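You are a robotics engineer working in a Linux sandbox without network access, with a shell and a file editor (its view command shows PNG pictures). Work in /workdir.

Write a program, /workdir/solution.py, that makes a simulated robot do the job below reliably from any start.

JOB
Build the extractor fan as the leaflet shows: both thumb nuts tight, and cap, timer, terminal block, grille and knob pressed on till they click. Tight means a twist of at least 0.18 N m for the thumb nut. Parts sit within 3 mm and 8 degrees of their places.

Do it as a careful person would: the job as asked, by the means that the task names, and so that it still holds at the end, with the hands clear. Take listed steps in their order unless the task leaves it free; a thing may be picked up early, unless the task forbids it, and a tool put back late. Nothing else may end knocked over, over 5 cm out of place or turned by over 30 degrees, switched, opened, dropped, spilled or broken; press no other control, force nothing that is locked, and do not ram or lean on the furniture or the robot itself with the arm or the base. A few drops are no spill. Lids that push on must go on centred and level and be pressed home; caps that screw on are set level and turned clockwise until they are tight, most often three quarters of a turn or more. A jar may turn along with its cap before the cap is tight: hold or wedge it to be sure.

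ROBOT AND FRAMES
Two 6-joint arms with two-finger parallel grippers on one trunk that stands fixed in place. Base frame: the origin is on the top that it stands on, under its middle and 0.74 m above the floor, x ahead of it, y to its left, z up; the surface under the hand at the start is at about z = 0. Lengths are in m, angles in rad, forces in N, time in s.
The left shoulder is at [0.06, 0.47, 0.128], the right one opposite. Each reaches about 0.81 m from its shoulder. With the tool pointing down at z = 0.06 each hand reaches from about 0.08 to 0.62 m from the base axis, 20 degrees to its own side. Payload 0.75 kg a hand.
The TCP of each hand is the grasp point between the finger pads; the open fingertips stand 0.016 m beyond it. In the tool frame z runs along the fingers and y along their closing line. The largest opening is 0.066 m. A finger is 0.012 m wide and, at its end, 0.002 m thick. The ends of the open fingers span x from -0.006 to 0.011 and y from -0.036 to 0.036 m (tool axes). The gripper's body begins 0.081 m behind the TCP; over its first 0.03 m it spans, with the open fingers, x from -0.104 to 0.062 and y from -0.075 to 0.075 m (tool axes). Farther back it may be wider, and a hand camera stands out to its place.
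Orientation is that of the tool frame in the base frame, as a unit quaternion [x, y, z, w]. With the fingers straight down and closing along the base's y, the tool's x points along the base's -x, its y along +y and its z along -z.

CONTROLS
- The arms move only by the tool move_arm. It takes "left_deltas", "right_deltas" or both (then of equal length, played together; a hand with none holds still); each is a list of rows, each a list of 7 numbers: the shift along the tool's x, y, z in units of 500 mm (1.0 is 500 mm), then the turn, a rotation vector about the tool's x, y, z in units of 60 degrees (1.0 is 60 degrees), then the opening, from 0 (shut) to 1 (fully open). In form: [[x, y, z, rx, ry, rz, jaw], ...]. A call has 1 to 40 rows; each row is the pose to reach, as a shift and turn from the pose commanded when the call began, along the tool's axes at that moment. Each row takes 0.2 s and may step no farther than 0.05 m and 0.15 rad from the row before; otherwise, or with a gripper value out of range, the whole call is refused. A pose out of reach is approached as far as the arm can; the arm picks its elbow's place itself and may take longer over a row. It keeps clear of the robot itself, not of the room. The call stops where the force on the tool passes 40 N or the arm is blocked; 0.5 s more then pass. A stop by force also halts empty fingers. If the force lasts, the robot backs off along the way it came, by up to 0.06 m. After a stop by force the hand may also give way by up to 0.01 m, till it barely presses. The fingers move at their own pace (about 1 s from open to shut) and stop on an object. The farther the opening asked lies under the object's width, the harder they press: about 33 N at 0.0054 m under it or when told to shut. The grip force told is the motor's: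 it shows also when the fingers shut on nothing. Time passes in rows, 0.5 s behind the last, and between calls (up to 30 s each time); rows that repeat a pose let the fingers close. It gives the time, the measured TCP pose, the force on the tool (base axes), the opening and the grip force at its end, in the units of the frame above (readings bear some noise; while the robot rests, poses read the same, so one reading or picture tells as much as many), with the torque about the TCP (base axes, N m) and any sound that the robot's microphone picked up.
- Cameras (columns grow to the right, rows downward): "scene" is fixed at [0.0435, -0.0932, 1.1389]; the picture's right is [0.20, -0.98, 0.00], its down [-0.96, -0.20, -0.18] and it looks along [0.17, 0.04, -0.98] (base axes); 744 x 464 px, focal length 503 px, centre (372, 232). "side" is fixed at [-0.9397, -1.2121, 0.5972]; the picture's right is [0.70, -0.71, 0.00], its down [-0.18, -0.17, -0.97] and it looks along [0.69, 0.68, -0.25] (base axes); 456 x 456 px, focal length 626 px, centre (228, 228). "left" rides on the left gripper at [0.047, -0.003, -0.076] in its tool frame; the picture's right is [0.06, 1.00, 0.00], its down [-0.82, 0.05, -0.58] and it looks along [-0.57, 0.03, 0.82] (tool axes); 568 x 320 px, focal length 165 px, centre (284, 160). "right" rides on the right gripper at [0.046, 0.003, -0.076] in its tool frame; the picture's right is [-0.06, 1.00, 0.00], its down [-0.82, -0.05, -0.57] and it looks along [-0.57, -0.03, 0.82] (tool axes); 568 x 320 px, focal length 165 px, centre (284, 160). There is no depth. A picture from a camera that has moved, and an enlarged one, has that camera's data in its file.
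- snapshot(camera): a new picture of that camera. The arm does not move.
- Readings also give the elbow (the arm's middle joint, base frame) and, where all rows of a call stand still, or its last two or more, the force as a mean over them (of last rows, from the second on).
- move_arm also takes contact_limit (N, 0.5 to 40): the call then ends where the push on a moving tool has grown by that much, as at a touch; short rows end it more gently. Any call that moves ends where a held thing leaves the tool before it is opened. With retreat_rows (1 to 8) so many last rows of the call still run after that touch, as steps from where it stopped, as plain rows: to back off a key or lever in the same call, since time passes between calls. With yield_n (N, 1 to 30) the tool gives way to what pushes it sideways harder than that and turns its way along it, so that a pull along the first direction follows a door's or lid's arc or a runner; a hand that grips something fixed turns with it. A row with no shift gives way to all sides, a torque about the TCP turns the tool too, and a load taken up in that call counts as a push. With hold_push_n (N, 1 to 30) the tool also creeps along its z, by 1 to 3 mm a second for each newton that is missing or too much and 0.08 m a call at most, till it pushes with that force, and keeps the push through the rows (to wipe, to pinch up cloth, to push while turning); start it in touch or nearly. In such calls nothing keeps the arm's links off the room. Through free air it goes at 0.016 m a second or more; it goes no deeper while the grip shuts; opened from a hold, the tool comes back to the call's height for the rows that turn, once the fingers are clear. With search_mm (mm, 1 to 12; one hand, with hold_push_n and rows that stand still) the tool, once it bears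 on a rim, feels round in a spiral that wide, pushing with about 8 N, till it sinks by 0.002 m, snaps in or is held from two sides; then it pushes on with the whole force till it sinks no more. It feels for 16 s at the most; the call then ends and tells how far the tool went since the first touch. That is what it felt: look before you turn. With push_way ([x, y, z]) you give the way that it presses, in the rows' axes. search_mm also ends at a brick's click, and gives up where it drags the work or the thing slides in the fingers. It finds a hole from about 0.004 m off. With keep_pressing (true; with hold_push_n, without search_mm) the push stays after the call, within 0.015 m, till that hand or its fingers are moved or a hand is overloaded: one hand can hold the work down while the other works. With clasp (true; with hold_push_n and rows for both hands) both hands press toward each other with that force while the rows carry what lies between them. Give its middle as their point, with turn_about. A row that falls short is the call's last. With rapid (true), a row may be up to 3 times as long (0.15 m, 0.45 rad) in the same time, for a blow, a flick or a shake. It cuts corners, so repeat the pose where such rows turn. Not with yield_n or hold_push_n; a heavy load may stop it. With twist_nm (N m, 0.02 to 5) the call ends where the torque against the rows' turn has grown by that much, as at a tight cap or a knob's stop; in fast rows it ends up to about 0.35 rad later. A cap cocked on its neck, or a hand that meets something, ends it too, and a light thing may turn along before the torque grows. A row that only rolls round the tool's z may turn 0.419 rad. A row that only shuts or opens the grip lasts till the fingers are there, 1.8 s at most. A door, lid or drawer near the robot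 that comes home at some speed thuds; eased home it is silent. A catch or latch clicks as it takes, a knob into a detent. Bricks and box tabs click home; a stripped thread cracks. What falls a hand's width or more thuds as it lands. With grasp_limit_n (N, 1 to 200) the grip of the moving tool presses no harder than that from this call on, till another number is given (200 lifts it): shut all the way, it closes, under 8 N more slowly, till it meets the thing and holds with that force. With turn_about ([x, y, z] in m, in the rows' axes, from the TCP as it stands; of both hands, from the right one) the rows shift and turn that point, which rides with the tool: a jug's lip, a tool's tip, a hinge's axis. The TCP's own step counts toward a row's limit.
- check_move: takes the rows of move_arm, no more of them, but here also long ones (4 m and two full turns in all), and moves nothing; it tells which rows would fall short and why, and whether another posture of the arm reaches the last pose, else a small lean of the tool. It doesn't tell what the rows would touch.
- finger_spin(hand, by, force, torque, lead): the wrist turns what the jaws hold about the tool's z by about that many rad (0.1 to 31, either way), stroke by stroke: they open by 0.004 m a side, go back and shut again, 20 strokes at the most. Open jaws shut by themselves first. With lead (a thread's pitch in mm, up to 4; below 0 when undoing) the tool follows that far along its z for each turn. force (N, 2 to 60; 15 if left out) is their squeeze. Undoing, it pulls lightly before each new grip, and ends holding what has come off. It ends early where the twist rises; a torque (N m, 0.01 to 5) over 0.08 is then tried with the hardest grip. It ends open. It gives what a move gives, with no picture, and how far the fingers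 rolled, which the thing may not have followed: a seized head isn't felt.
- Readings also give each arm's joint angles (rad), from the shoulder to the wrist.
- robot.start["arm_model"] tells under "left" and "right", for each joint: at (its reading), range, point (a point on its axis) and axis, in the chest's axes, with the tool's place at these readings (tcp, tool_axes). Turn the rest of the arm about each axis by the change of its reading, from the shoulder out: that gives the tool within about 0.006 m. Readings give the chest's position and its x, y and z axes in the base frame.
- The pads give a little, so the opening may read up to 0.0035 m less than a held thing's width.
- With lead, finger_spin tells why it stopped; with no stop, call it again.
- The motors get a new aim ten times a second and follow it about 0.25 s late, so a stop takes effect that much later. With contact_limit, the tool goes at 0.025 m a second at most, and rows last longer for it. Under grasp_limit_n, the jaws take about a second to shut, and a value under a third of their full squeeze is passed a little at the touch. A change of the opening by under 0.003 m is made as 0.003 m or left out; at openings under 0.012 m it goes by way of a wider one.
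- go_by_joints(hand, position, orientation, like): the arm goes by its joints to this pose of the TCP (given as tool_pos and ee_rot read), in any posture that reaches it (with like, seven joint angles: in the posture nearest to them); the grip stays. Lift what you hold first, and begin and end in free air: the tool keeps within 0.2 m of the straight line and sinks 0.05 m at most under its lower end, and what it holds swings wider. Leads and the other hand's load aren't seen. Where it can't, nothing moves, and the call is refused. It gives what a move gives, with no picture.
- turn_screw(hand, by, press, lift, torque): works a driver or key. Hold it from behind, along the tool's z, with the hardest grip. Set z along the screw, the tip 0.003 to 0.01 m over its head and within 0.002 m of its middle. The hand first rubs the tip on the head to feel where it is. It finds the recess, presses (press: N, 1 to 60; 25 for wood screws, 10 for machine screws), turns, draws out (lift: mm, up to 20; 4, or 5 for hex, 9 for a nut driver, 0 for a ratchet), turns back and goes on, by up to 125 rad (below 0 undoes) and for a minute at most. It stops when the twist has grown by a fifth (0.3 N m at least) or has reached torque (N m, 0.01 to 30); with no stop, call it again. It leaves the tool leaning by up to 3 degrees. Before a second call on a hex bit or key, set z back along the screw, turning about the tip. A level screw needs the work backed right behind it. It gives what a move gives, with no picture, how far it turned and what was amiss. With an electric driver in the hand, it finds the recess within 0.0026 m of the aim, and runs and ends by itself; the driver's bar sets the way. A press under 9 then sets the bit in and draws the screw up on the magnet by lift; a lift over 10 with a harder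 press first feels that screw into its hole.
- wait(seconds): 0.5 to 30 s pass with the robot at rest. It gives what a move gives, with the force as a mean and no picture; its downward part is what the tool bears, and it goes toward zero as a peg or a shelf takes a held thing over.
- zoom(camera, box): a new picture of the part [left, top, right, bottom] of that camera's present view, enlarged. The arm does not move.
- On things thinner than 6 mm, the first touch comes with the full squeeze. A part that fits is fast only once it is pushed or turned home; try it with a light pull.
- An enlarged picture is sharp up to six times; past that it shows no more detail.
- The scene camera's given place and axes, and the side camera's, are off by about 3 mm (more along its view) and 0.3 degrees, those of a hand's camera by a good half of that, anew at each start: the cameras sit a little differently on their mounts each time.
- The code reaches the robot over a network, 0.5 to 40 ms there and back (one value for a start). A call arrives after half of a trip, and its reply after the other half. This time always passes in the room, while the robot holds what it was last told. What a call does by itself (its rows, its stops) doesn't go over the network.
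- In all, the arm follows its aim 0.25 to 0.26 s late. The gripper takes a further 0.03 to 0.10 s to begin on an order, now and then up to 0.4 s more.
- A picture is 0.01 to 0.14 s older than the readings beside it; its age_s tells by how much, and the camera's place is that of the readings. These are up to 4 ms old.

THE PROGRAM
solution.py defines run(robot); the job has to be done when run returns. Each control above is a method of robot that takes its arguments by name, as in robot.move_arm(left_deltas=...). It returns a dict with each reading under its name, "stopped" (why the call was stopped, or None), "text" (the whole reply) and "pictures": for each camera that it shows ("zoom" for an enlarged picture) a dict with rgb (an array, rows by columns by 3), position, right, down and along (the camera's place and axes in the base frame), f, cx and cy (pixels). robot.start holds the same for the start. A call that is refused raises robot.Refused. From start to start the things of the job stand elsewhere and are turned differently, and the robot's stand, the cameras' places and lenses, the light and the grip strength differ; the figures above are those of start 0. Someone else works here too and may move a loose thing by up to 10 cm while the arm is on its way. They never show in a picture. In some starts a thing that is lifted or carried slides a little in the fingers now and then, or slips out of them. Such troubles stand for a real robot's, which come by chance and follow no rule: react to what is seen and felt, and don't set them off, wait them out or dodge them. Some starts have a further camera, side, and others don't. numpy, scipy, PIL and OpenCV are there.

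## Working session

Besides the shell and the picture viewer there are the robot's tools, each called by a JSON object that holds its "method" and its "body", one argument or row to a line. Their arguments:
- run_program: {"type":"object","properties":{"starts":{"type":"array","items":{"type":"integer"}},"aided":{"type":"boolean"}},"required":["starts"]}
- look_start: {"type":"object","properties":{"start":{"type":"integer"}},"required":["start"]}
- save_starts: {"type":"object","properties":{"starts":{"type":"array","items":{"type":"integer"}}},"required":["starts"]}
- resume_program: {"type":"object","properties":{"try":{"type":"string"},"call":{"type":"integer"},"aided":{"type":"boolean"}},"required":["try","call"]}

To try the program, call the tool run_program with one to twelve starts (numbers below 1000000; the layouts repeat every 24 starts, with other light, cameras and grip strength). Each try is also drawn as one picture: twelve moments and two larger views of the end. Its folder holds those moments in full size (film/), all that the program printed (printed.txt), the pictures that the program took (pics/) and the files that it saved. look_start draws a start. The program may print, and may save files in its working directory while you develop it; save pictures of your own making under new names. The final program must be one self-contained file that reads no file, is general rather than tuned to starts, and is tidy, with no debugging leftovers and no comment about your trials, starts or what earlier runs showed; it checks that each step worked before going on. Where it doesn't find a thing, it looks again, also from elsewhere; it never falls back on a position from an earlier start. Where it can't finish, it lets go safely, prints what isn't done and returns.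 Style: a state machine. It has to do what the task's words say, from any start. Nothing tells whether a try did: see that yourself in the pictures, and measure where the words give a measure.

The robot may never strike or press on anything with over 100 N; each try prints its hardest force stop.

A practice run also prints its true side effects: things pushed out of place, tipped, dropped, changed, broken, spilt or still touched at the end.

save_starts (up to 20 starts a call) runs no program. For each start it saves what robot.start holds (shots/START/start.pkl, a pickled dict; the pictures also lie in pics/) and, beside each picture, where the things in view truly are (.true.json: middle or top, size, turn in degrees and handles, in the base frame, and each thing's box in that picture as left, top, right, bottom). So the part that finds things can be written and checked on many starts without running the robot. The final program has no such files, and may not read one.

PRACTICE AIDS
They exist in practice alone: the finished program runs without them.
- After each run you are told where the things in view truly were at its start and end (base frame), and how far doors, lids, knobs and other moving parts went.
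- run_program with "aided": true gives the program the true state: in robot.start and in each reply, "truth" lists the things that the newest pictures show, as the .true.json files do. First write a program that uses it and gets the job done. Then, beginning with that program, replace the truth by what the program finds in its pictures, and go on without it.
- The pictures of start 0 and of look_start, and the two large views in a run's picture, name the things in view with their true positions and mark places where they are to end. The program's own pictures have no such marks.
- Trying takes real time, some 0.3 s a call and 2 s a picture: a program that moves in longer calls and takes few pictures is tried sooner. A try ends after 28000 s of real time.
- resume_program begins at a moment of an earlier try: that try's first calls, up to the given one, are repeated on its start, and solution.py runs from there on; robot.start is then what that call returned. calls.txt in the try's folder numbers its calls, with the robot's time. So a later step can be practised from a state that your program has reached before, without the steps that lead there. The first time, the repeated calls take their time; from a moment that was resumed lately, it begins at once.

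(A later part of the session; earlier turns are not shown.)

{"method": "run_program", "body": {
  "starts": [3000,3001,3002,3003,3004,3005,3006,3007,3008,3009,3010,3011]
}}

```text
start 3000: the program ran to its end; ended at 1586 s after 957 calls; force stops 0; side effects: none; picture: runs/057_start3000/film.png
truly, at the start (base frame, m): fan back plate middle [0.322, 0.075, 0.04], turned 5.0 degrees; fan motor middle [0.426, 0.293, 0.03], turned 31.0 degrees; impeller middle [0.403, 0.413, 0.014], turned -90.0 degrees; capacitor middle [0.168, 0.257, 0.019], turned 132.0 degrees; fan hood middle [0.396, -0.184, 0.047], turned -95.0 degrees; filter pad middle [0.249, -0.237, 0.013], turned -95.0 degrees; spinner cap middle [0.33, 0.251, 0.011], turned 60.0 degrees; timer module middle [0.315, 0.317, 0.017], turned -70.0 degrees; terminal block middle [0.258, 0.25, 0.012], turned -20.0 degrees; thumb nut middle [0.15, -0.171, 0.008], turned 99.0 degrees; thumb nut middle [0.224, -0.176, 0.012], turned -31.0 degrees; round grille middle [0.279, 0.421, 0.022], turned -90.0 degrees; timer knob middle [0.196, 0.423, 0.007], turned 125.0 degrees; purple face cloth middle [0.347, -0.433, 0.018], its own corners [[0.353, -0.424, 0.003], [0.462, -0.379, 0.003], [0.301, -0.505, 0.003], [0.203, -0.389, 0.004]], 34% lying open; bathroom cleaner spray middle [0.437, -0.722, 0.25], turned -8.0 degrees; sanitiser spray middle [0.308, -0.731, 0.25], turned -5.0 degrees
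truly, at the end (base frame, m): fan back plate middle [0.271, 0.104, 0.04], turned 179.0 degrees; fan motor middle [0.295, 0.104, 0.031], turned 12.0 degrees; impeller middle [0.294, 0.104, 0.039], turned -153.0 degrees; capacitor middle [0.205, 0.107, 0.024], turned 118.0 degrees; fan hood middle [0.271, 0.104, 0.047], turned 179.0 degrees; filter pad middle [0.295, 0.103, 0.075], turned -41.0 degrees; spinner cap middle [0.295, 0.104, 0.055], turned 94.0 degrees; timer module middle [0.204, 0.062, 0.021], turned 179.0 degrees; terminal block middle [0.205, 0.138, 0.019], turned 179.0 degrees; thumb nut middle [0.19, 0.167, 0.074], turned -18.0 degrees; thumb nut middle [0.352, 0.041, 0.074], turned -35.0 degrees; round grille middle [0.295, 0.103, 0.085], turned -135.0 degrees; timer knob middle [0.218, 0.068, 0.089], turned 52.0 degrees; purple face cloth middle [0.347, -0.433, 0.018], its own corners [[0.353, -0.424, 0.003], [0.462, -0.379, 0.003], [0.301, -0.505, 0.003], [0.203, -0.389, 0.004]], 34% lying open; green parts tray middle [0.345, 0.355, 0.006], turned -90.0 degrees; bathroom cleaner spray middle [0.437, -0.722, 0.25], turned -8.0 degrees
back plate: in place
motor: in place
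impeller: in place
cap: in place
terminal block: in place
capacitor: in place
timer: in place
hood: in place
thumb nut: in place
thumb nut: in place
filter pad: in place
knob: in place
grille: in place

start 3001: the program ran to its end; ended at 1523 s after 928 calls; force stops 0; side effects: none; picture: runs/057_start3001/film.png
truly, at the start (base frame, m): fan back plate middle [0.397, 0.138, 0.04], turned -167.0 degrees; fan motor middle [0.437, 0.349, 0.03], turned -90.0 degrees; impeller middle [0.419, 0.482, 0.014], turned -90.0 degrees; capacitor middle [0.186, 0.36, 0.019], turned -42.0 degrees; fan hood middle [0.407, -0.124, 0.047], turned -90.0 degrees; filter pad middle [0.264, -0.189, 0.013], turned -90.0 degrees; spinner cap middle [0.44, 0.4, 0.011], turned -9.0 degrees; timer module middle [0.357, 0.338, 0.02], turned -90.0 degrees; terminal block middle [0.202, 0.306, 0.008], turned -116.0 degrees; thumb nut middle [0.173, -0.148, 0.008], turned 17.0 degrees; thumb nut middle [0.232, -0.126, 0.012], turned 148.0 degrees; round grille middle [0.279, 0.498, 0.022], turned -42.0 degrees; timer knob middle [0.33, 0.416, 0.011], turned -14.0 degrees; bathroom cleaner spray middle [0.437, -0.672, 0.25], turned -8.0 degrees; purple face cloth middle [0.347, -0.383, 0.018], its own corners [[0.353, -0.374, 0.003], [0.462, -0.329, 0.003], [0.301, -0.455, 0.003], [0.203, -0.339, 0.004]], 34% lying open; sanitiser spray middle [0.308, -0.681, 0.25], turned -5.0 degrees
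truly, at the end (base frame, m): fan back plate middle [0.277, 0.113, 0.04], turned 179.0 degrees; fan motor middle [0.3, 0.113, 0.031], turned -140.0 degrees; impeller middle [0.3, 0.113, 0.039], turned -147.0 degrees; capacitor middle [0.211, 0.117, 0.024], turned -73.0 degrees; fan hood middle [0.276, 0.113, 0.047], turned 179.0 degrees; filter pad middle [0.3, 0.112, 0.075], turned -30.0 degrees; spinner cap middle [0.3, 0.113, 0.055], turned -53.0 degrees; timer module middle [0.21, 0.072, 0.021], turned 179.0 degrees; terminal block middle [0.211, 0.148, 0.019], turned 178.0 degrees; thumb nut middle [0.196, 0.177, 0.074], turned -104.0 degrees; thumb nut middle [0.357, 0.05, 0.074], turned 98.0 degrees; round grille middle [0.3, 0.112, 0.085], turned -119.0 degrees; timer knob middle [0.223, 0.078, 0.089], turned -71.0 degrees; purple face cloth middle [0.347, -0.383, 0.018], its own corners [[0.353, -0.374, 0.003], [0.462, -0.329, 0.003], [0.301, -0.455, 0.003], [0.203, -0.339, 0.004]], 34% lying open; bathroom cleaner spray middle [0.437, -0.672, 0.25], turned -8.0 degrees; green parts tray middle [0.362, 0.423, 0.006], turned -90.0 degrees
back plate: in place
motor: in place
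impeller: in place
cap: in place
terminal block: in place
capacitor: in place
timer: in place
hood: in place
thumb nut: in place
thumb nut: in place
filter pad: in place
knob: in place
grille: in place

start 3002: the program ran to its end; ended at 1611 s after 972 calls; force stops 0; side effects: none; picture: runs/057_start3002/film.png
truly, at the start (base frame, m): fan back plate middle [0.325, 0.096, 0.04], turned -74.0 degrees; fan motor middle [0.42, 0.28, 0.03], turned -90.0 degrees; impeller middle [0.403, 0.413, 0.014], turned -90.0 degrees; capacitor middle [0.166, 0.307, 0.019], turned -161.0 degrees; fan hood middle [0.4, -0.175, 0.047], turned -90.0 degrees; filter pad middle [0.083, -0.176, 0.009], turned 136.0 degrees; spinner cap middle [0.29, 0.291, 0.011], turned -83.0 degrees; timer module middle [0.34, 0.27, 0.02], turned -90.0 degrees; terminal block middle [0.237, 0.332, 0.012], turned 170.0 degrees; thumb nut middle [0.157, -0.136, 0.008], turned -90.0 degrees; thumb nut middle [0.24, -0.167, 0.012], turned 8.0 degrees; round grille middle [0.28, 0.434, 0.022], turned -52.0 degrees; timer knob middle [0.198, 0.407, 0.007], turned 34.0 degrees; purple face cloth middle [0.347, -0.433, 0.018], its own corners [[0.353, -0.424, 0.003], [0.462, -0.379, 0.003], [0.301, -0.505, 0.003], [0.203, -0.389, 0.004]], 34% lying open; bathroom cleaner spray middle [0.437, -0.722, 0.25], turned -8.0 degrees; sanitiser spray middle [0.308, -0.731, 0.25], turned -5.0 degrees
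truly, at the end (base frame, m): fan back plate middle [0.266, 0.099, 0.04], turned -180.0 degrees; fan motor middle [0.289, 0.1, 0.031], turned -119.0 degrees; impeller middle [0.289, 0.1, 0.039], turned -137.0 degrees; fan hood middle [0.265, 0.099, 0.047], turned -180.0 degrees; filter pad middle [0.29, 0.099, 0.075], turned 164.0 degrees; timer module middle [0.2, 0.056, 0.021], turned 0.0 degrees; terminal block middle [0.2, 0.132, 0.019], turned 180.0 degrees; thumb nut middle [0.183, 0.161, 0.074], turned -163.0 degrees; thumb nut middle [0.348, 0.038, 0.074], turned -54.0 degrees; round grille middle [0.289, 0.099, 0.085], turned -102.0 degrees; timer knob middle [0.213, 0.063, 0.089], turned -30.0 degrees; purple face cloth middle [0.347, -0.433, 0.018], its own corners [[0.353, -0.424, 0.003], [0.462, -0.379, 0.003], [0.301, -0.505, 0.003], [0.203, -0.389, 0.004]], 34% lying open; green parts tray middle [0.331, 0.35, 0.006], turned -95.0 degrees; bathroom cleaner spray middle [0.437, -0.722, 0.25], turned -8.0 degrees; sanitiser spray middle [0.308, -0.731, 0.25], turned -5.0 degrees; blue parts tray middle [0.35, -0.175, 0.006], turned -90.0 degrees
back plate: in place
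motor: in place
impeller: in place
cap: in place
terminal block: it has slid in the fingers
terminal block: in place
capacitor: in place
timer: in place
hood: in place
thumb nut: the thumb nut is not where it was
thumb nut: in place
thumb nut: in place
filter pad: in place
knob: in place
grille: in place

start 3003: the program ran to its end; ended at 1679 s after 1026 calls; force stops 0; side effects: none; picture: runs/057_start3003/film.png
truly, at the start (base frame, m): fan back plate middle [0.264, 0.093, 0.04], turned -156.0 degrees; fan motor middle [0.414, 0.3, 0.03], turned -94.0 degrees; impeller middle [0.406, 0.434, 0.014], turned -94.0 degrees; capacitor middle [0.168, 0.351, 0.019], turned 52.0 degrees; fan hood middle [0.409, -0.171, 0.047], turned -90.0 degrees; filter pad middle [0.267, -0.236, 0.013], turned -90.0 degrees; spinner cap middle [0.363, 0.354, 0.011], turned -94.0 degrees; timer module middle [0.305, 0.303, 0.017], turned -68.0 degrees; terminal block middle [0.169, 0.284, 0.008], turned -37.0 degrees; thumb nut middle [0.179, -0.072, 0.008], turned -89.0 degrees; thumb nut middle [0.189, -0.149, 0.008], turned -49.0 degrees; round grille middle [0.283, 0.45, 0.022], turned -94.0 degrees; timer knob middle [0.313, 0.362, 0.011], turned -94.0 degrees; purple face cloth middle [0.347, -0.433, 0.018], its own corners [[0.353, -0.424, 0.003], [0.462, -0.379, 0.003], [0.301, -0.505, 0.003], [0.203, -0.389, 0.004]], 34% lying open; bathroom cleaner spray middle [0.437, -0.722, 0.25], turned -8.0 degrees; sanitiser spray middle [0.308, -0.731, 0.25], turned -5.0 degrees
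truly, at the end (base frame, m): fan back plate middle [0.276, 0.1, 0.04], turned 179.0 degrees; fan motor middle [0.3, 0.1, 0.031], turned -129.0 degrees; impeller middle [0.3, 0.1, 0.039], turned -148.0 degrees; fan hood middle [0.276, 0.099, 0.047], turned 179.0 degrees; filter pad middle [0.299, 0.099, 0.075], turned -60.0 degrees; timer module middle [0.209, 0.058, 0.021], turned 179.0 degrees; terminal block middle [0.21, 0.134, 0.019], turned 179.0 degrees; thumb nut middle [0.195, 0.163, 0.074], turned -178.0 degrees; thumb nut middle [0.357, 0.036, 0.074], turned -74.0 degrees; round grille middle [0.3, 0.099, 0.085], turned -157.0 degrees; timer knob middle [0.224, 0.064, 0.089], turned -135.0 degrees; purple face cloth middle [0.347, -0.433, 0.018], its own corners [[0.353, -0.424, 0.003], [0.462, -0.379, 0.003], [0.301, -0.505, 0.003], [0.203, -0.389, 0.004]], 34% lying open; green parts tray middle [0.345, 0.38, 0.006], turned -94.0 degrees; bathroom cleaner spray middle [0.437, -0.722, 0.25], turned -8.0 degrees; sanitiser spray middle [0.308, -0.731, 0.25], turned -5.0 degrees; blue parts tray middle [0.359, -0.171, 0.006], turned -90.0 degrees
truly, parts that move: brown carton back bottom flap turns from 90 (shut) to 0 (open) degrees: 0 at the start, 0 to 0 on the way, 0 at the end
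back plate: in place
motor: in place
impeller: in place
cap: in place
terminal block: in place
capacitor: in place
timer: in place
hood: in place
thumb nut: in place
thumb nut: in place
filter pad: the filter pad is not where it was
filter pad: it has slid in the fingers
filter pad: in place
knob: in place
grille: in place

start 3004: the program ran to its end; ended at 1521 s after 924 calls; force stops 0; side effects: none; picture: runs/057_start3004/film.png
truly, at the start (base frame, m): fan back plate middle [0.396, 0.079, 0.04], turned 171.0 degrees; fan motor middle [0.421, 0.3, 0.03], turned -89.0 degrees; impeller middle [0.401, 0.433, 0.014], turned -89.0 degrees; capacitor middle [0.176, 0.289, 0.019], turned 118.0 degrees; fan hood middle [0.4, -0.175, 0.047], turned -90.0 degrees; filter pad middle [0.258, -0.24, 0.013], turned -90.0 degrees; spinner cap middle [0.415, 0.359, 0.011], turned -12.0 degrees; timer module middle [0.355, 0.293, 0.017], turned -70.0 degrees; terminal block middle [0.276, 0.278, 0.012], turned -166.0 degrees; thumb nut middle [0.166, -0.197, 0.008], turned -135.0 degrees; thumb nut middle [0.152, -0.09, 0.008], turned 147.0 degrees; round grille middle [0.292, 0.426, 0.022], turned 12.0 degrees; timer knob middle [0.315, 0.353, 0.011], turned -89.0 degrees; purple face cloth middle [0.347, -0.433, 0.018], its own corners [[0.353, -0.424, 0.003], [0.462, -0.379, 0.003], [0.301, -0.505, 0.003], [0.203, -0.389, 0.004]], 34% lying open; bathroom cleaner spray middle [0.437, -0.722, 0.25], turned -8.0 degrees; sanitiser spray middle [0.308, -0.731, 0.25], turned -5.0 degrees
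truly, at the end (base frame, m): fan back plate middle [0.28, 0.101, 0.04], turned 179.0 degrees; fan motor middle [0.303, 0.1, 0.031], turned -109.0 degrees; impeller middle [0.303, 0.1, 0.039], turned -102.0 degrees; capacitor middle [0.214, 0.104, 0.024], turned 115.0 degrees; fan hood middle [0.279, 0.1, 0.047], turned 179.0 degrees; filter pad middle [0.303, 0.099, 0.075], turned -52.0 degrees; spinner cap middle [0.303, 0.1, 0.055], turned -58.0 degrees; timer module middle [0.213, 0.059, 0.021], turned 179.0 degrees; terminal block middle [0.214, 0.135, 0.019], turned 179.0 degrees; thumb nut middle [0.361, 0.037, 0.074], turned 154.0 degrees; thumb nut middle [0.199, 0.164, 0.074], turned 50.0 degrees; round grille middle [0.303, 0.099, 0.085], turned -33.0 degrees; timer knob middle [0.226, 0.065, 0.089], turned -134.0 degrees; purple face cloth middle [0.347, -0.433, 0.018], its own corners [[0.353, -0.424, 0.003], [0.462, -0.379, 0.003], [0.301, -0.505, 0.003], [0.203, -0.389, 0.004]], 34% lying open; green parts tray middle [0.344, 0.374, 0.006], turned -89.0 degrees; bathroom cleaner spray middle [0.437, -0.722, 0.25], turned -8.0 degrees
back plate: in place
motor: in place
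impeller: it has slid in the fingers
impeller: in place
cap: in place
terminal block: in place
capacitor: in place
timer: in place
hood: in place
thumb nut: in place
thumb nut: in place
filter pad: in place
knob: in place
grille: in place

start 3005: the program ran to its end; ended at 1516 s after 929 calls; force stops 0; side effects: none; picture: runs/057_start3005/film.png
truly, at the start (base frame, m): fan back plate middle [0.29, 0.1, 0.04], turned -26.0 degrees; fan motor middle [0.439, 0.29, 0.03], turned -87.0 degrees; impeller middle [0.416, 0.423, 0.014], turned -87.0 degrees; capacitor middle [0.285, 0.274, 0.023], turned -87.0 degrees; fan hood middle [0.4, -0.175, 0.047], turned -90.0 degrees; filter pad middle [0.258, -0.24, 0.013], turned -90.0 degrees; spinner cap middle [0.382, 0.338, 0.011], turned -87.0 degrees; timer module middle [0.36, 0.277, 0.02], turned -87.0 degrees; terminal block middle [0.196, 0.296, 0.008], turned 95.0 degrees; thumb nut middle [0.24, -0.149, 0.012], turned 41.0 degrees; thumb nut middle [0.16, -0.101, 0.008], turned 24.0 degrees; round grille middle [0.292, 0.425, 0.022], turned -87.0 degrees; timer knob middle [0.313, 0.332, 0.011], turned -116.0 degrees; purple face cloth middle [0.347, -0.433, 0.018], its own corners [[0.353, -0.424, 0.003], [0.462, -0.379, 0.003], [0.301, -0.505, 0.003], [0.203, -0.389, 0.004]], 34% lying open; bathroom cleaner spray middle [0.437, -0.722, 0.25], turned -8.0 degrees; sanitiser spray middle [0.308, -0.731, 0.25], turned -5.0 degrees
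truly, at the end (base frame, m): fan back plate middle [0.278, 0.103, 0.04], turned 180.0 degrees; fan motor middle [0.302, 0.103, 0.031], turned -115.0 degrees; impeller middle [0.302, 0.103, 0.039], turned -123.0 degrees; capacitor middle [0.212, 0.106, 0.024], turned -109.0 degrees; fan hood middle [0.277, 0.102, 0.047], turned 180.0 degrees; filter pad middle [0.301, 0.103, 0.075], turned -29.0 degrees; spinner cap middle [0.302, 0.103, 0.055], turned -113.0 degrees; timer module middle [0.212, 0.06, 0.021], turned 180.0 degrees; terminal block middle [0.212, 0.136, 0.019], turned 180.0 degrees; thumb nut middle [0.36, 0.041, 0.074], turned -24.0 degrees; thumb nut middle [0.196, 0.165, 0.074], turned -74.0 degrees; round grille middle [0.301, 0.102, 0.085], turned -130.0 degrees; timer knob middle [0.225, 0.067, 0.089], turned -161.0 degrees; purple face cloth middle [0.347, -0.433, 0.018], its own corners [[0.353, -0.424, 0.003], [0.462, -0.379, 0.003], [0.301, -0.505, 0.003], [0.203, -0.389, 0.004]], 34% lying open; green parts tray middle [0.361, 0.362, 0.006], turned -87.0 degrees; bathroom cleaner spray middle [0.437, -0.722, 0.25], turned -8.0 degrees
back plate: in place
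motor: in place
impeller: in place
cap: in place
terminal block: the terminal block is not where it was
terminal block: in place
capacitor: in place
timer: in place
hood: in place
thumb nut: in place
thumb nut: in place
filter pad: in place
knob: in place
grille: in place

start 3006: the program ran to its end; ended at 1512 s after 936 calls; force stops 0; side effects: none; picture: runs/057_start3006/film.png
truly, at the start (base frame, m): fan back plate middle [0.357, 0.142, 0.04], turned 19.0 degrees; fan motor middle [0.42, 0.33, 0.03], turned -90.0 degrees; impeller middle [0.418, 0.48, 0.014], turned -125.0 degrees; capacitor middle [0.265, 0.32, 0.023], turned -90.0 degrees; fan hood middle [0.408, -0.116, 0.047], turned -87.0 degrees; filter pad middle [0.27, -0.19, 0.013], turned -87.0 degrees; spinner cap middle [0.364, 0.353, 0.011], turned 0.0 degrees; timer module middle [0.313, 0.334, 0.017], turned -18.0 degrees; terminal block middle [0.169, 0.376, 0.008], turned 24.0 degrees; thumb nut middle [0.187, -0.153, 0.008], turned -41.0 degrees; thumb nut middle [0.165, -0.038, 0.008], turned -161.0 degrees; round grille middle [0.279, 0.471, 0.022], turned -90.0 degrees; timer knob middle [0.315, 0.385, 0.011], turned -90.0 degrees; bathroom cleaner spray middle [0.437, -0.672, 0.25], turned -8.0 degrees; purple face cloth middle [0.347, -0.383, 0.018], its own corners [[0.353, -0.374, 0.003], [0.462, -0.329, 0.003], [0.301, -0.455, 0.003], [0.203, -0.339, 0.004]], 34% lying open; sanitiser spray middle [0.308, -0.681, 0.25], turned -5.0 degrees
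truly, at the end (base frame, m): fan back plate middle [0.27, 0.115, 0.04], turned -178.0 degrees; fan motor middle [0.293, 0.116, 0.031], turned -122.0 degrees; impeller middle [0.293, 0.116, 0.039], turned 177.0 degrees; capacitor middle [0.204, 0.115, 0.024], turned -130.0 degrees; fan hood middle [0.269, 0.114, 0.047], turned -178.0 degrees; filter pad middle [0.293, 0.114, 0.075], turned -48.0 degrees; spinner cap middle [0.293, 0.116, 0.055], turned -43.0 degrees; timer module middle [0.205, 0.069, 0.022], turned -177.0 degrees; terminal block middle [0.203, 0.145, 0.019], turned -178.0 degrees; thumb nut middle [0.354, 0.055, 0.074], turned -119.0 degrees; thumb nut middle [0.186, 0.174, 0.074], turned 128.0 degrees; round grille middle [0.293, 0.115, 0.085], turned -148.0 degrees; timer knob middle [0.218, 0.076, 0.089], turned -150.0 degrees; purple face cloth middle [0.347, -0.383, 0.018], its own corners [[0.353, -0.374, 0.003], [0.462, -0.329, 0.003], [0.301, -0.455, 0.003], [0.203, -0.339, 0.004]], 34% lying open; sanitiser spray middle [0.308, -0.681, 0.25], turned -5.0 degrees; bathroom cleaner spray middle [0.437, -0.672, 0.25], turned -8.0 degrees
back plate: in place
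motor: in place
impeller: in place
cap: in place
terminal block: in place
capacitor: in place
timer: in place
hood: in place
thumb nut: in place
thumb nut: in place
filter pad: in place
knob: in place
grille: in place

start 3007: the program ran to its end; ended at 1548 s after 948 calls; force stops 0; side effects: none; picture: runs/057_start3007/film.png
truly, at the start (base frame, m): fan back plate middle [0.316, 0.084, 0.04], turned 19.0 degrees; fan motor middle [0.42, 0.288, 0.03], turned -96.0 degrees; impeller middle [0.418, 0.423, 0.014], turned -96.0 degrees; capacitor middle [0.177, 0.279, 0.019], turned -172.0 degrees; fan hood middle [0.4, -0.175, 0.047], turned -90.0 degrees; filter pad middle [0.258, -0.248, 0.013], turned -27.0 degrees; spinner cap middle [0.371, 0.344, 0.011], turned -96.0 degrees; timer module middle [0.336, 0.301, 0.017], turned -26.0 degrees; terminal block middle [0.268, 0.278, 0.012], turned 11.0 degrees; thumb nut middle [0.156, -0.122, 0.008], turned 166.0 degrees; thumb nut middle [0.169, -0.068, 0.008], turned 145.0 degrees; round grille middle [0.296, 0.445, 0.022], turned -96.0 degrees; timer knob middle [0.304, 0.369, 0.011], turned 168.0 degrees; purple face cloth middle [0.347, -0.433, 0.018], its own corners [[0.353, -0.424, 0.003], [0.462, -0.379, 0.003], [0.301, -0.505, 0.003], [0.203, -0.389, 0.004]], 34% lying open; bathroom cleaner spray middle [0.437, -0.722, 0.25], turned -8.0 degrees; sanitiser spray middle [0.308, -0.731, 0.25], turned -5.0 degrees
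truly, at the end (base frame, m): fan back plate middle [0.274, 0.098, 0.04], turned 180.0 degrees; fan motor middle [0.298, 0.098, 0.031], turned -124.0 degrees; impeller middle [0.297, 0.098, 0.039], turned -155.0 degrees; fan hood middle [0.274, 0.098, 0.047], turned -180.0 degrees; filter pad middle [0.299, 0.098, 0.075], turned 29.0 degrees; spinner cap middle [0.298, 0.098, 0.055], turned -142.0 degrees; timer module middle [0.208, 0.055, 0.021], turned 180.0 degrees; terminal block middle [0.208, 0.131, 0.019], turned 180.0 degrees; thumb nut middle [0.356, 0.036, 0.074], turned 56.0 degrees; thumb nut middle [0.192, 0.16, 0.074], turned 41.0 degrees; round grille middle [0.298, 0.098, 0.085], turned -156.0 degrees; timer knob middle [0.222, 0.062, 0.089], turned 121.0 degrees; purple face cloth middle [0.347, -0.433, 0.018], its own corners [[0.353, -0.424, 0.003], [0.462, -0.379, 0.003], [0.301, -0.505, 0.003], [0.203, -0.389, 0.004]], 34% lying open; green parts tray middle [0.354, 0.371, 0.006], turned -96.0 degrees; bathroom cleaner spray middle [0.437, -0.722, 0.25], turned -8.0 degrees; sanitiser spray middle [0.308, -0.731, 0.25], turned -5.0 degrees
truly, parts that move: brown carton front bottom flap turns from 90 (shut) to 0 (open) degrees: 0 at the start, 0 to 0 on the way, 0 at the end
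back plate: in place
motor: in place
impeller: in place
cap: in place
terminal block: in place
capacitor: in place
timer: in place
hood: in place
thumb nut: in place
thumb nut: in place
filter pad: in place
knob: in place
grille: in place

start 3008: the program ran to its end; ended at 1516 s after 917 calls; force stops 0; side effects: none; picture: runs/057_start3008/film.png
truly, at the start (base frame, m): fan back plate middle [0.384, 0.124, 0.04], turned 0.0 degrees; fan motor middle [0.425, 0.335, 0.03], turned -89.0 degrees; impeller middle [0.406, 0.467, 0.014], turned -89.0 degrees; capacitor middle [0.18, 0.315, 0.019], turned -164.0 degrees; fan hood middle [0.409, -0.132, 0.047], turned -90.0 degrees; filter pad middle [0.267, -0.197, 0.013], turned -90.0 degrees; spinner cap middle [0.369, 0.384, 0.011], turned -89.0 degrees; timer module middle [0.345, 0.323, 0.02], turned -89.0 degrees; terminal block middle [0.244, 0.378, 0.012], turned 24.0 degrees; thumb nut middle [0.184, -0.084, 0.008], turned -37.0 degrees; thumb nut middle [0.253, -0.061, 0.012], turned -141.0 degrees; round grille middle [0.282, 0.473, 0.022], turned -89.0 degrees; timer knob middle [0.319, 0.388, 0.011], turned -89.0 degrees; bathroom cleaner spray middle [0.437, -0.672, 0.25], turned -8.0 degrees; purple face cloth middle [0.347, -0.383, 0.018], its own corners [[0.353, -0.374, 0.003], [0.462, -0.329, 0.003], [0.301, -0.455, 0.003], [0.203, -0.339, 0.004]], 34% lying open; sanitiser spray middle [0.308, -0.681, 0.25], turned -5.0 degrees
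truly, at the end (base frame, m): fan back plate middle [0.274, 0.103, 0.04], turned -178.0 degrees; fan motor middle [0.298, 0.104, 0.031], turned -130.0 degrees; impeller middle [0.298, 0.105, 0.039], turned -146.0 degrees; capacitor middle [0.208, 0.103, 0.024], turned 168.0 degrees; fan hood middle [0.274, 0.102, 0.047], turned -178.0 degrees; filter pad middle [0.299, 0.103, 0.075], turned -53.0 degrees; spinner cap middle [0.298, 0.104, 0.055], turned -128.0 degrees; timer module middle [0.21, 0.058, 0.021], turned -178.0 degrees; terminal block middle [0.207, 0.134, 0.019], turned -178.0 degrees; thumb nut middle [0.19, 0.162, 0.074], turned -146.0 degrees; thumb nut middle [0.358, 0.044, 0.074], turned 108.0 degrees; round grille middle [0.298, 0.103, 0.085], turned -146.0 degrees; timer knob middle [0.224, 0.065, 0.089], turned -147.0 degrees; purple face cloth middle [0.347, -0.383, 0.018], its own corners [[0.353, -0.374, 0.003], [0.462, -0.329, 0.003], [0.301, -0.455, 0.003], [0.203, -0.339, 0.004]], 34% lying open; bathroom cleaner spray middle [0.437, -0.672, 0.25], turned -8.0 degrees; sanitiser spray middle [0.308, -0.681, 0.25], turned -5.0 degrees
back plate: in place
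motor: in place
impeller: in place
cap: in place
terminal block: in place
capacitor: in place
timer: in place
hood: in place
thumb nut: in place
thumb nut: it is not where it was seen
thumb nut: in place
filter pad: in place
knob: in place
grille: in place

start 3009: the program ran to its end; ended at 1546 s after 956 calls; force stops 0; side effects: none; picture: runs/057_start3009/film.png
truly, at the start (base frame, m): fan back plate middle [0.383, 0.076, 0.04], turned 10.0 degrees; fan motor middle [0.42, 0.28, 0.03], turned -90.0 degrees; impeller middle [0.403, 0.413, 0.014], turned -90.0 degrees; capacitor middle [0.174, 0.319, 0.019], turned 111.0 degrees; fan hood middle [0.401, -0.186, 0.047], turned -95.0 degrees; filter pad middle [0.254, -0.238, 0.013], turned -95.0 degrees; spinner cap middle [0.435, 0.332, 0.011], turned 126.0 degrees; timer module middle [0.325, 0.322, 0.017], turned -62.0 degrees; terminal block middle [0.279, 0.329, 0.012], turned 56.0 degrees; thumb nut middle [0.269, -0.089, 0.012], turned -95.0 degrees; thumb nut middle [0.191, -0.164, 0.008], turned 121.0 degrees; round grille middle [0.279, 0.421, 0.022], turned -90.0 degrees; timer knob middle [0.195, 0.402, 0.007], turned -105.0 degrees; purple face cloth middle [0.347, -0.433, 0.018], its own corners [[0.353, -0.424, 0.003], [0.462, -0.379, 0.003], [0.301, -0.505, 0.003], [0.203, -0.389, 0.004]], 34% lying open; bathroom cleaner spray middle [0.437, -0.722, 0.25], turned -8.0 degrees; sanitiser spray middle [0.308, -0.731, 0.25], turned -5.0 degrees
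truly, at the end (base frame, m): fan back plate middle [0.269, 0.098, 0.04], turned 179.0 degrees; fan motor middle [0.293, 0.098, 0.031], turned -125.0 degrees; impeller middle [0.292, 0.098, 0.039], turned -136.0 degrees; capacitor middle [0.203, 0.102, 0.024], turned 105.0 degrees; fan hood middle [0.268, 0.098, 0.047], turned 179.0 degrees; filter pad middle [0.292, 0.097, 0.075], turned -26.0 degrees; spinner cap middle [0.293, 0.098, 0.055], turned 81.0 degrees; timer module middle [0.202, 0.057, 0.021], turned 179.0 degrees; terminal block middle [0.204, 0.133, 0.019], turned 178.0 degrees; thumb nut middle [0.188, 0.162, 0.074], turned -160.0 degrees; thumb nut middle [0.35, 0.034, 0.074], turned 83.0 degrees; round grille middle [0.292, 0.097, 0.085], turned -136.0 degrees; timer knob middle [0.215, 0.063, 0.089], turned 179.0 degrees; purple face cloth middle [0.347, -0.433, 0.018], its own corners [[0.353, -0.424, 0.003], [0.462, -0.379, 0.003], [0.301, -0.505, 0.003], [0.203, -0.389, 0.004]], 34% lying open; green parts tray middle [0.345, 0.355, 0.006], turned -90.0 degrees; sanitiser spray middle [0.308, -0.731, 0.25], turned -5.0 degrees
back plate: in place
motor: in place
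impeller: in place
cap: in place
terminal block: in place
capacitor: in place
timer: in place
hood: in place
thumb nut: in place
thumb nut: in place
filter pad: in place
knob: in place
grille: in place

start 3010: the program ran to its end; ended at 1440 s after 877 calls; force stops 0; side effects: none; picture: runs/057_start3010/film.png
truly, at the start (base frame, m): fan back plate middle [0.269, 0.092, 0.04], turned -101.0 degrees; fan motor middle [0.421, 0.284, 0.03], turned -95.0 degrees; impeller middle [0.421, 0.434, 0.014], turned 77.0 degrees; capacitor middle [0.172, 0.326, 0.019], turned -65.0 degrees; fan hood middle [0.4, -0.175, 0.047], turned -90.0 degrees; filter pad middle [0.258, -0.24, 0.013], turned -90.0 degrees; spinner cap middle [0.371, 0.339, 0.011], turned -95.0 degrees; timer module middle [0.341, 0.281, 0.02], turned -95.0 degrees; terminal block middle [0.177, 0.367, 0.008], turned 1.0 degrees; thumb nut middle [0.162, -0.066, 0.008], turned -1.0 degrees; thumb nut middle [0.178, -0.213, 0.008], turned 178.0 degrees; round grille middle [0.294, 0.437, 0.022], turned -95.0 degrees; timer knob middle [0.322, 0.348, 0.011], turned -95.0 degrees; purple face cloth middle [0.347, -0.433, 0.018], its own corners [[0.353, -0.424, 0.003], [0.462, -0.379, 0.003], [0.301, -0.505, 0.003], [0.203, -0.389, 0.004]], 34% lying open; bathroom cleaner spray middle [0.437, -0.722, 0.25], turned -8.0 degrees; sanitiser spray middle [0.308, -0.731, 0.25], turned -5.0 degrees
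truly, at the end (base frame, m): fan back plate middle [0.28, 0.097, 0.04], turned 179.0 degrees; fan motor middle [0.304, 0.097, 0.031], turned -130.0 degrees; impeller middle [0.303, 0.097, 0.039], turned 20.0 degrees; capacitor middle [0.214, 0.1, 0.024], turned -83.0 degrees; fan hood middle [0.279, 0.096, 0.047], turned 179.0 degrees; filter pad middle [0.304, 0.096, 0.075], turned -9.0 degrees; timer module middle [0.213, 0.055, 0.021], turned 179.0 degrees; terminal block middle [0.214, 0.131, 0.019], turned 179.0 degrees; thumb nut middle [0.199, 0.16, 0.074], turned -106.0 degrees; thumb nut middle [0.361, 0.034, 0.074], turned 147.0 degrees; round grille middle [0.303, 0.096, 0.085], turned -137.0 degrees; timer knob middle [0.226, 0.061, 0.089], turned -136.0 degrees; purple face cloth middle [0.347, -0.433, 0.018], its own corners [[0.353, -0.424, 0.003], [0.462, -0.379, 0.003], [0.301, -0.505, 0.003], [0.203, -0.389, 0.004]], 34% lying open; green parts tray middle [0.354, 0.365, 0.006], turned -95.0 degrees; bathroom cleaner spray middle [0.437, -0.722, 0.25], turned -8.0 degrees; sanitiser spray middle [0.308, -0.731, 0.25], turned -5.0 degrees
truly, parts that move: brown carton back bottom flap turns from 90 (shut) to 0 (open) degrees: 0 at the start, 0 to 0 on the way, 0 at the end
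back plate: in place
motor: in place
impeller: in place
cap: in place
terminal block: in place
capacitor: in place
timer: in place
hood: in place
thumb nut: in place
thumb nut: in place
filter pad: in place
knob: in place
grille: in place

start 3011: the program ran to its end; ended at 1634 s after 997 calls; force stops 0; side effects: none; picture: runs/057_start3011/film.png
truly, at the start (base frame, m): fan back plate middle [0.277, 0.097, 0.04], turned 152.0 degrees; fan motor middle [0.432, 0.306, 0.03], turned 129.0 degrees; impeller middle [0.414, 0.419, 0.014], turned -86.0 degrees; capacitor middle [0.172, 0.343, 0.019], turned 73.0 degrees; fan hood middle [0.408, -0.182, 0.047], turned -92.0 degrees; filter pad middle [0.263, -0.242, 0.013], turned -92.0 degrees; spinner cap middle [0.396, 0.249, 0.011], turned -22.0 degrees; timer module middle [0.34, 0.27, 0.02], turned -90.0 degrees; terminal block middle [0.175, 0.292, 0.008], turned -167.0 degrees; thumb nut middle [0.16, -0.098, 0.008], turned -164.0 degrees; thumb nut middle [0.241, -0.14, 0.012], turned 136.0 degrees; round grille middle [0.279, 0.421, 0.022], turned -90.0 degrees; timer knob middle [0.323, 0.328, 0.011], turned 85.0 degrees; purple face cloth middle [0.347, -0.433, 0.018], its own corners [[0.353, -0.424, 0.003], [0.462, -0.379, 0.003], [0.301, -0.505, 0.003], [0.203, -0.389, 0.004]], 34% lying open; bathroom cleaner spray middle [0.437, -0.722, 0.25], turned -8.0 degrees; sanitiser spray middle [0.308, -0.731, 0.25], turned -5.0 degrees
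truly, at the end (base frame, m): fan back plate middle [0.274, 0.103, 0.04], turned -179.0 degrees; fan motor middle [0.298, 0.104, 0.031], turned 96.0 degrees; impeller middle [0.297, 0.104, 0.039], turned -146.0 degrees; capacitor middle [0.208, 0.105, 0.024], turned 47.0 degrees; fan hood middle [0.273, 0.103, 0.047], turned -180.0 degrees; filter pad middle [0.298, 0.104, 0.075], turned -87.0 degrees; spinner cap middle [0.298, 0.104, 0.055], turned 18.0 degrees; timer module middle [0.208, 0.06, 0.021], turned -179.0 degrees; terminal block middle [0.207, 0.136, 0.019], turned -180.0 degrees; thumb nut middle [0.191, 0.164, 0.074], turned 112.0 degrees; thumb nut middle [0.357, 0.042, 0.074], turned 70.0 degrees; round grille middle [0.297, 0.103, 0.085], turned -132.0 degrees; timer knob middle [0.222, 0.067, 0.089], turned 53.0 degrees; purple face cloth middle [0.347, -0.433, 0.018], its own corners [[0.353, -0.424, 0.003], [0.462, -0.379, 0.003], [0.301, -0.505, 0.003], [0.203, -0.389, 0.004]], 34% lying open; green parts tray middle [0.345, 0.355, 0.006], turned -90.0 degrees; bathroom cleaner spray middle [0.437, -0.722, 0.25], turned -8.0 degrees
back plate: in place
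motor: in place
impeller: in place
cap: in place
terminal block: in place
capacitor: in place
timer: in place
hood: in place
thumb nut: in place
thumb nut: in place
filter pad: the filter pad is not where it was
filter pad: in place
knob: in place
grille: in place
```

```bash
cd /workdir; ls runs/057_start3002 runs/057_start3002/film; tail -3 runs/057_start3002/calls.txt | cut -c1-200; cat dev/mont.py | head -20
```

```text
runs/057_start3002:
calls.txt
film
film.png
pics
printed.txt
solution.py

runs/057_start3002/film:
00_0s.png
01_55s.png
02_116s.png
03_170s.png
04_266s.png
05_378s.png
06_586s.png
07_809s.png
08_1000s.png
09_1171s.png
10_1445s.png
11_1611s.png
970 1607.3 s zoom
971 1607.4 s zoom
972 1611.4 s move_arm
import sys,pickle,numpy as np
from PIL import Image,ImageDraw
def mont(ims,path,cols=3,labels=None):
    h=max(i.shape[0] for i in ims); w=max(i.shape[1] for i in ims)
    rows=(len(ims)+cols-1)//cols
    M=Image.new('RGB',(w*cols,h*rows)); d=ImageDraw.Draw(M)
    for k,i in enumerate(ims):
        M.paste(Image.fromarray(i),((k%cols)*w,(k//cols)*h))
        if labels: d.text(((k%cols)*w+3,(k//cols)*h+3),str(labels[k]),fill=(255,0,255))
    M.save(path)
if __name__=='__main__':
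    L=pickle.load(open(sys.argv[1],'rb'))
    idx=eval(sys.argv[2]); 
    mont([L[i]['pic']['rgb'] for i in idx],sys.argv[3],int(sys.argv[4]) if len(sys.argv)>4 else 3,[f"{i} {L[i]['tag']}" for i in idx])
```

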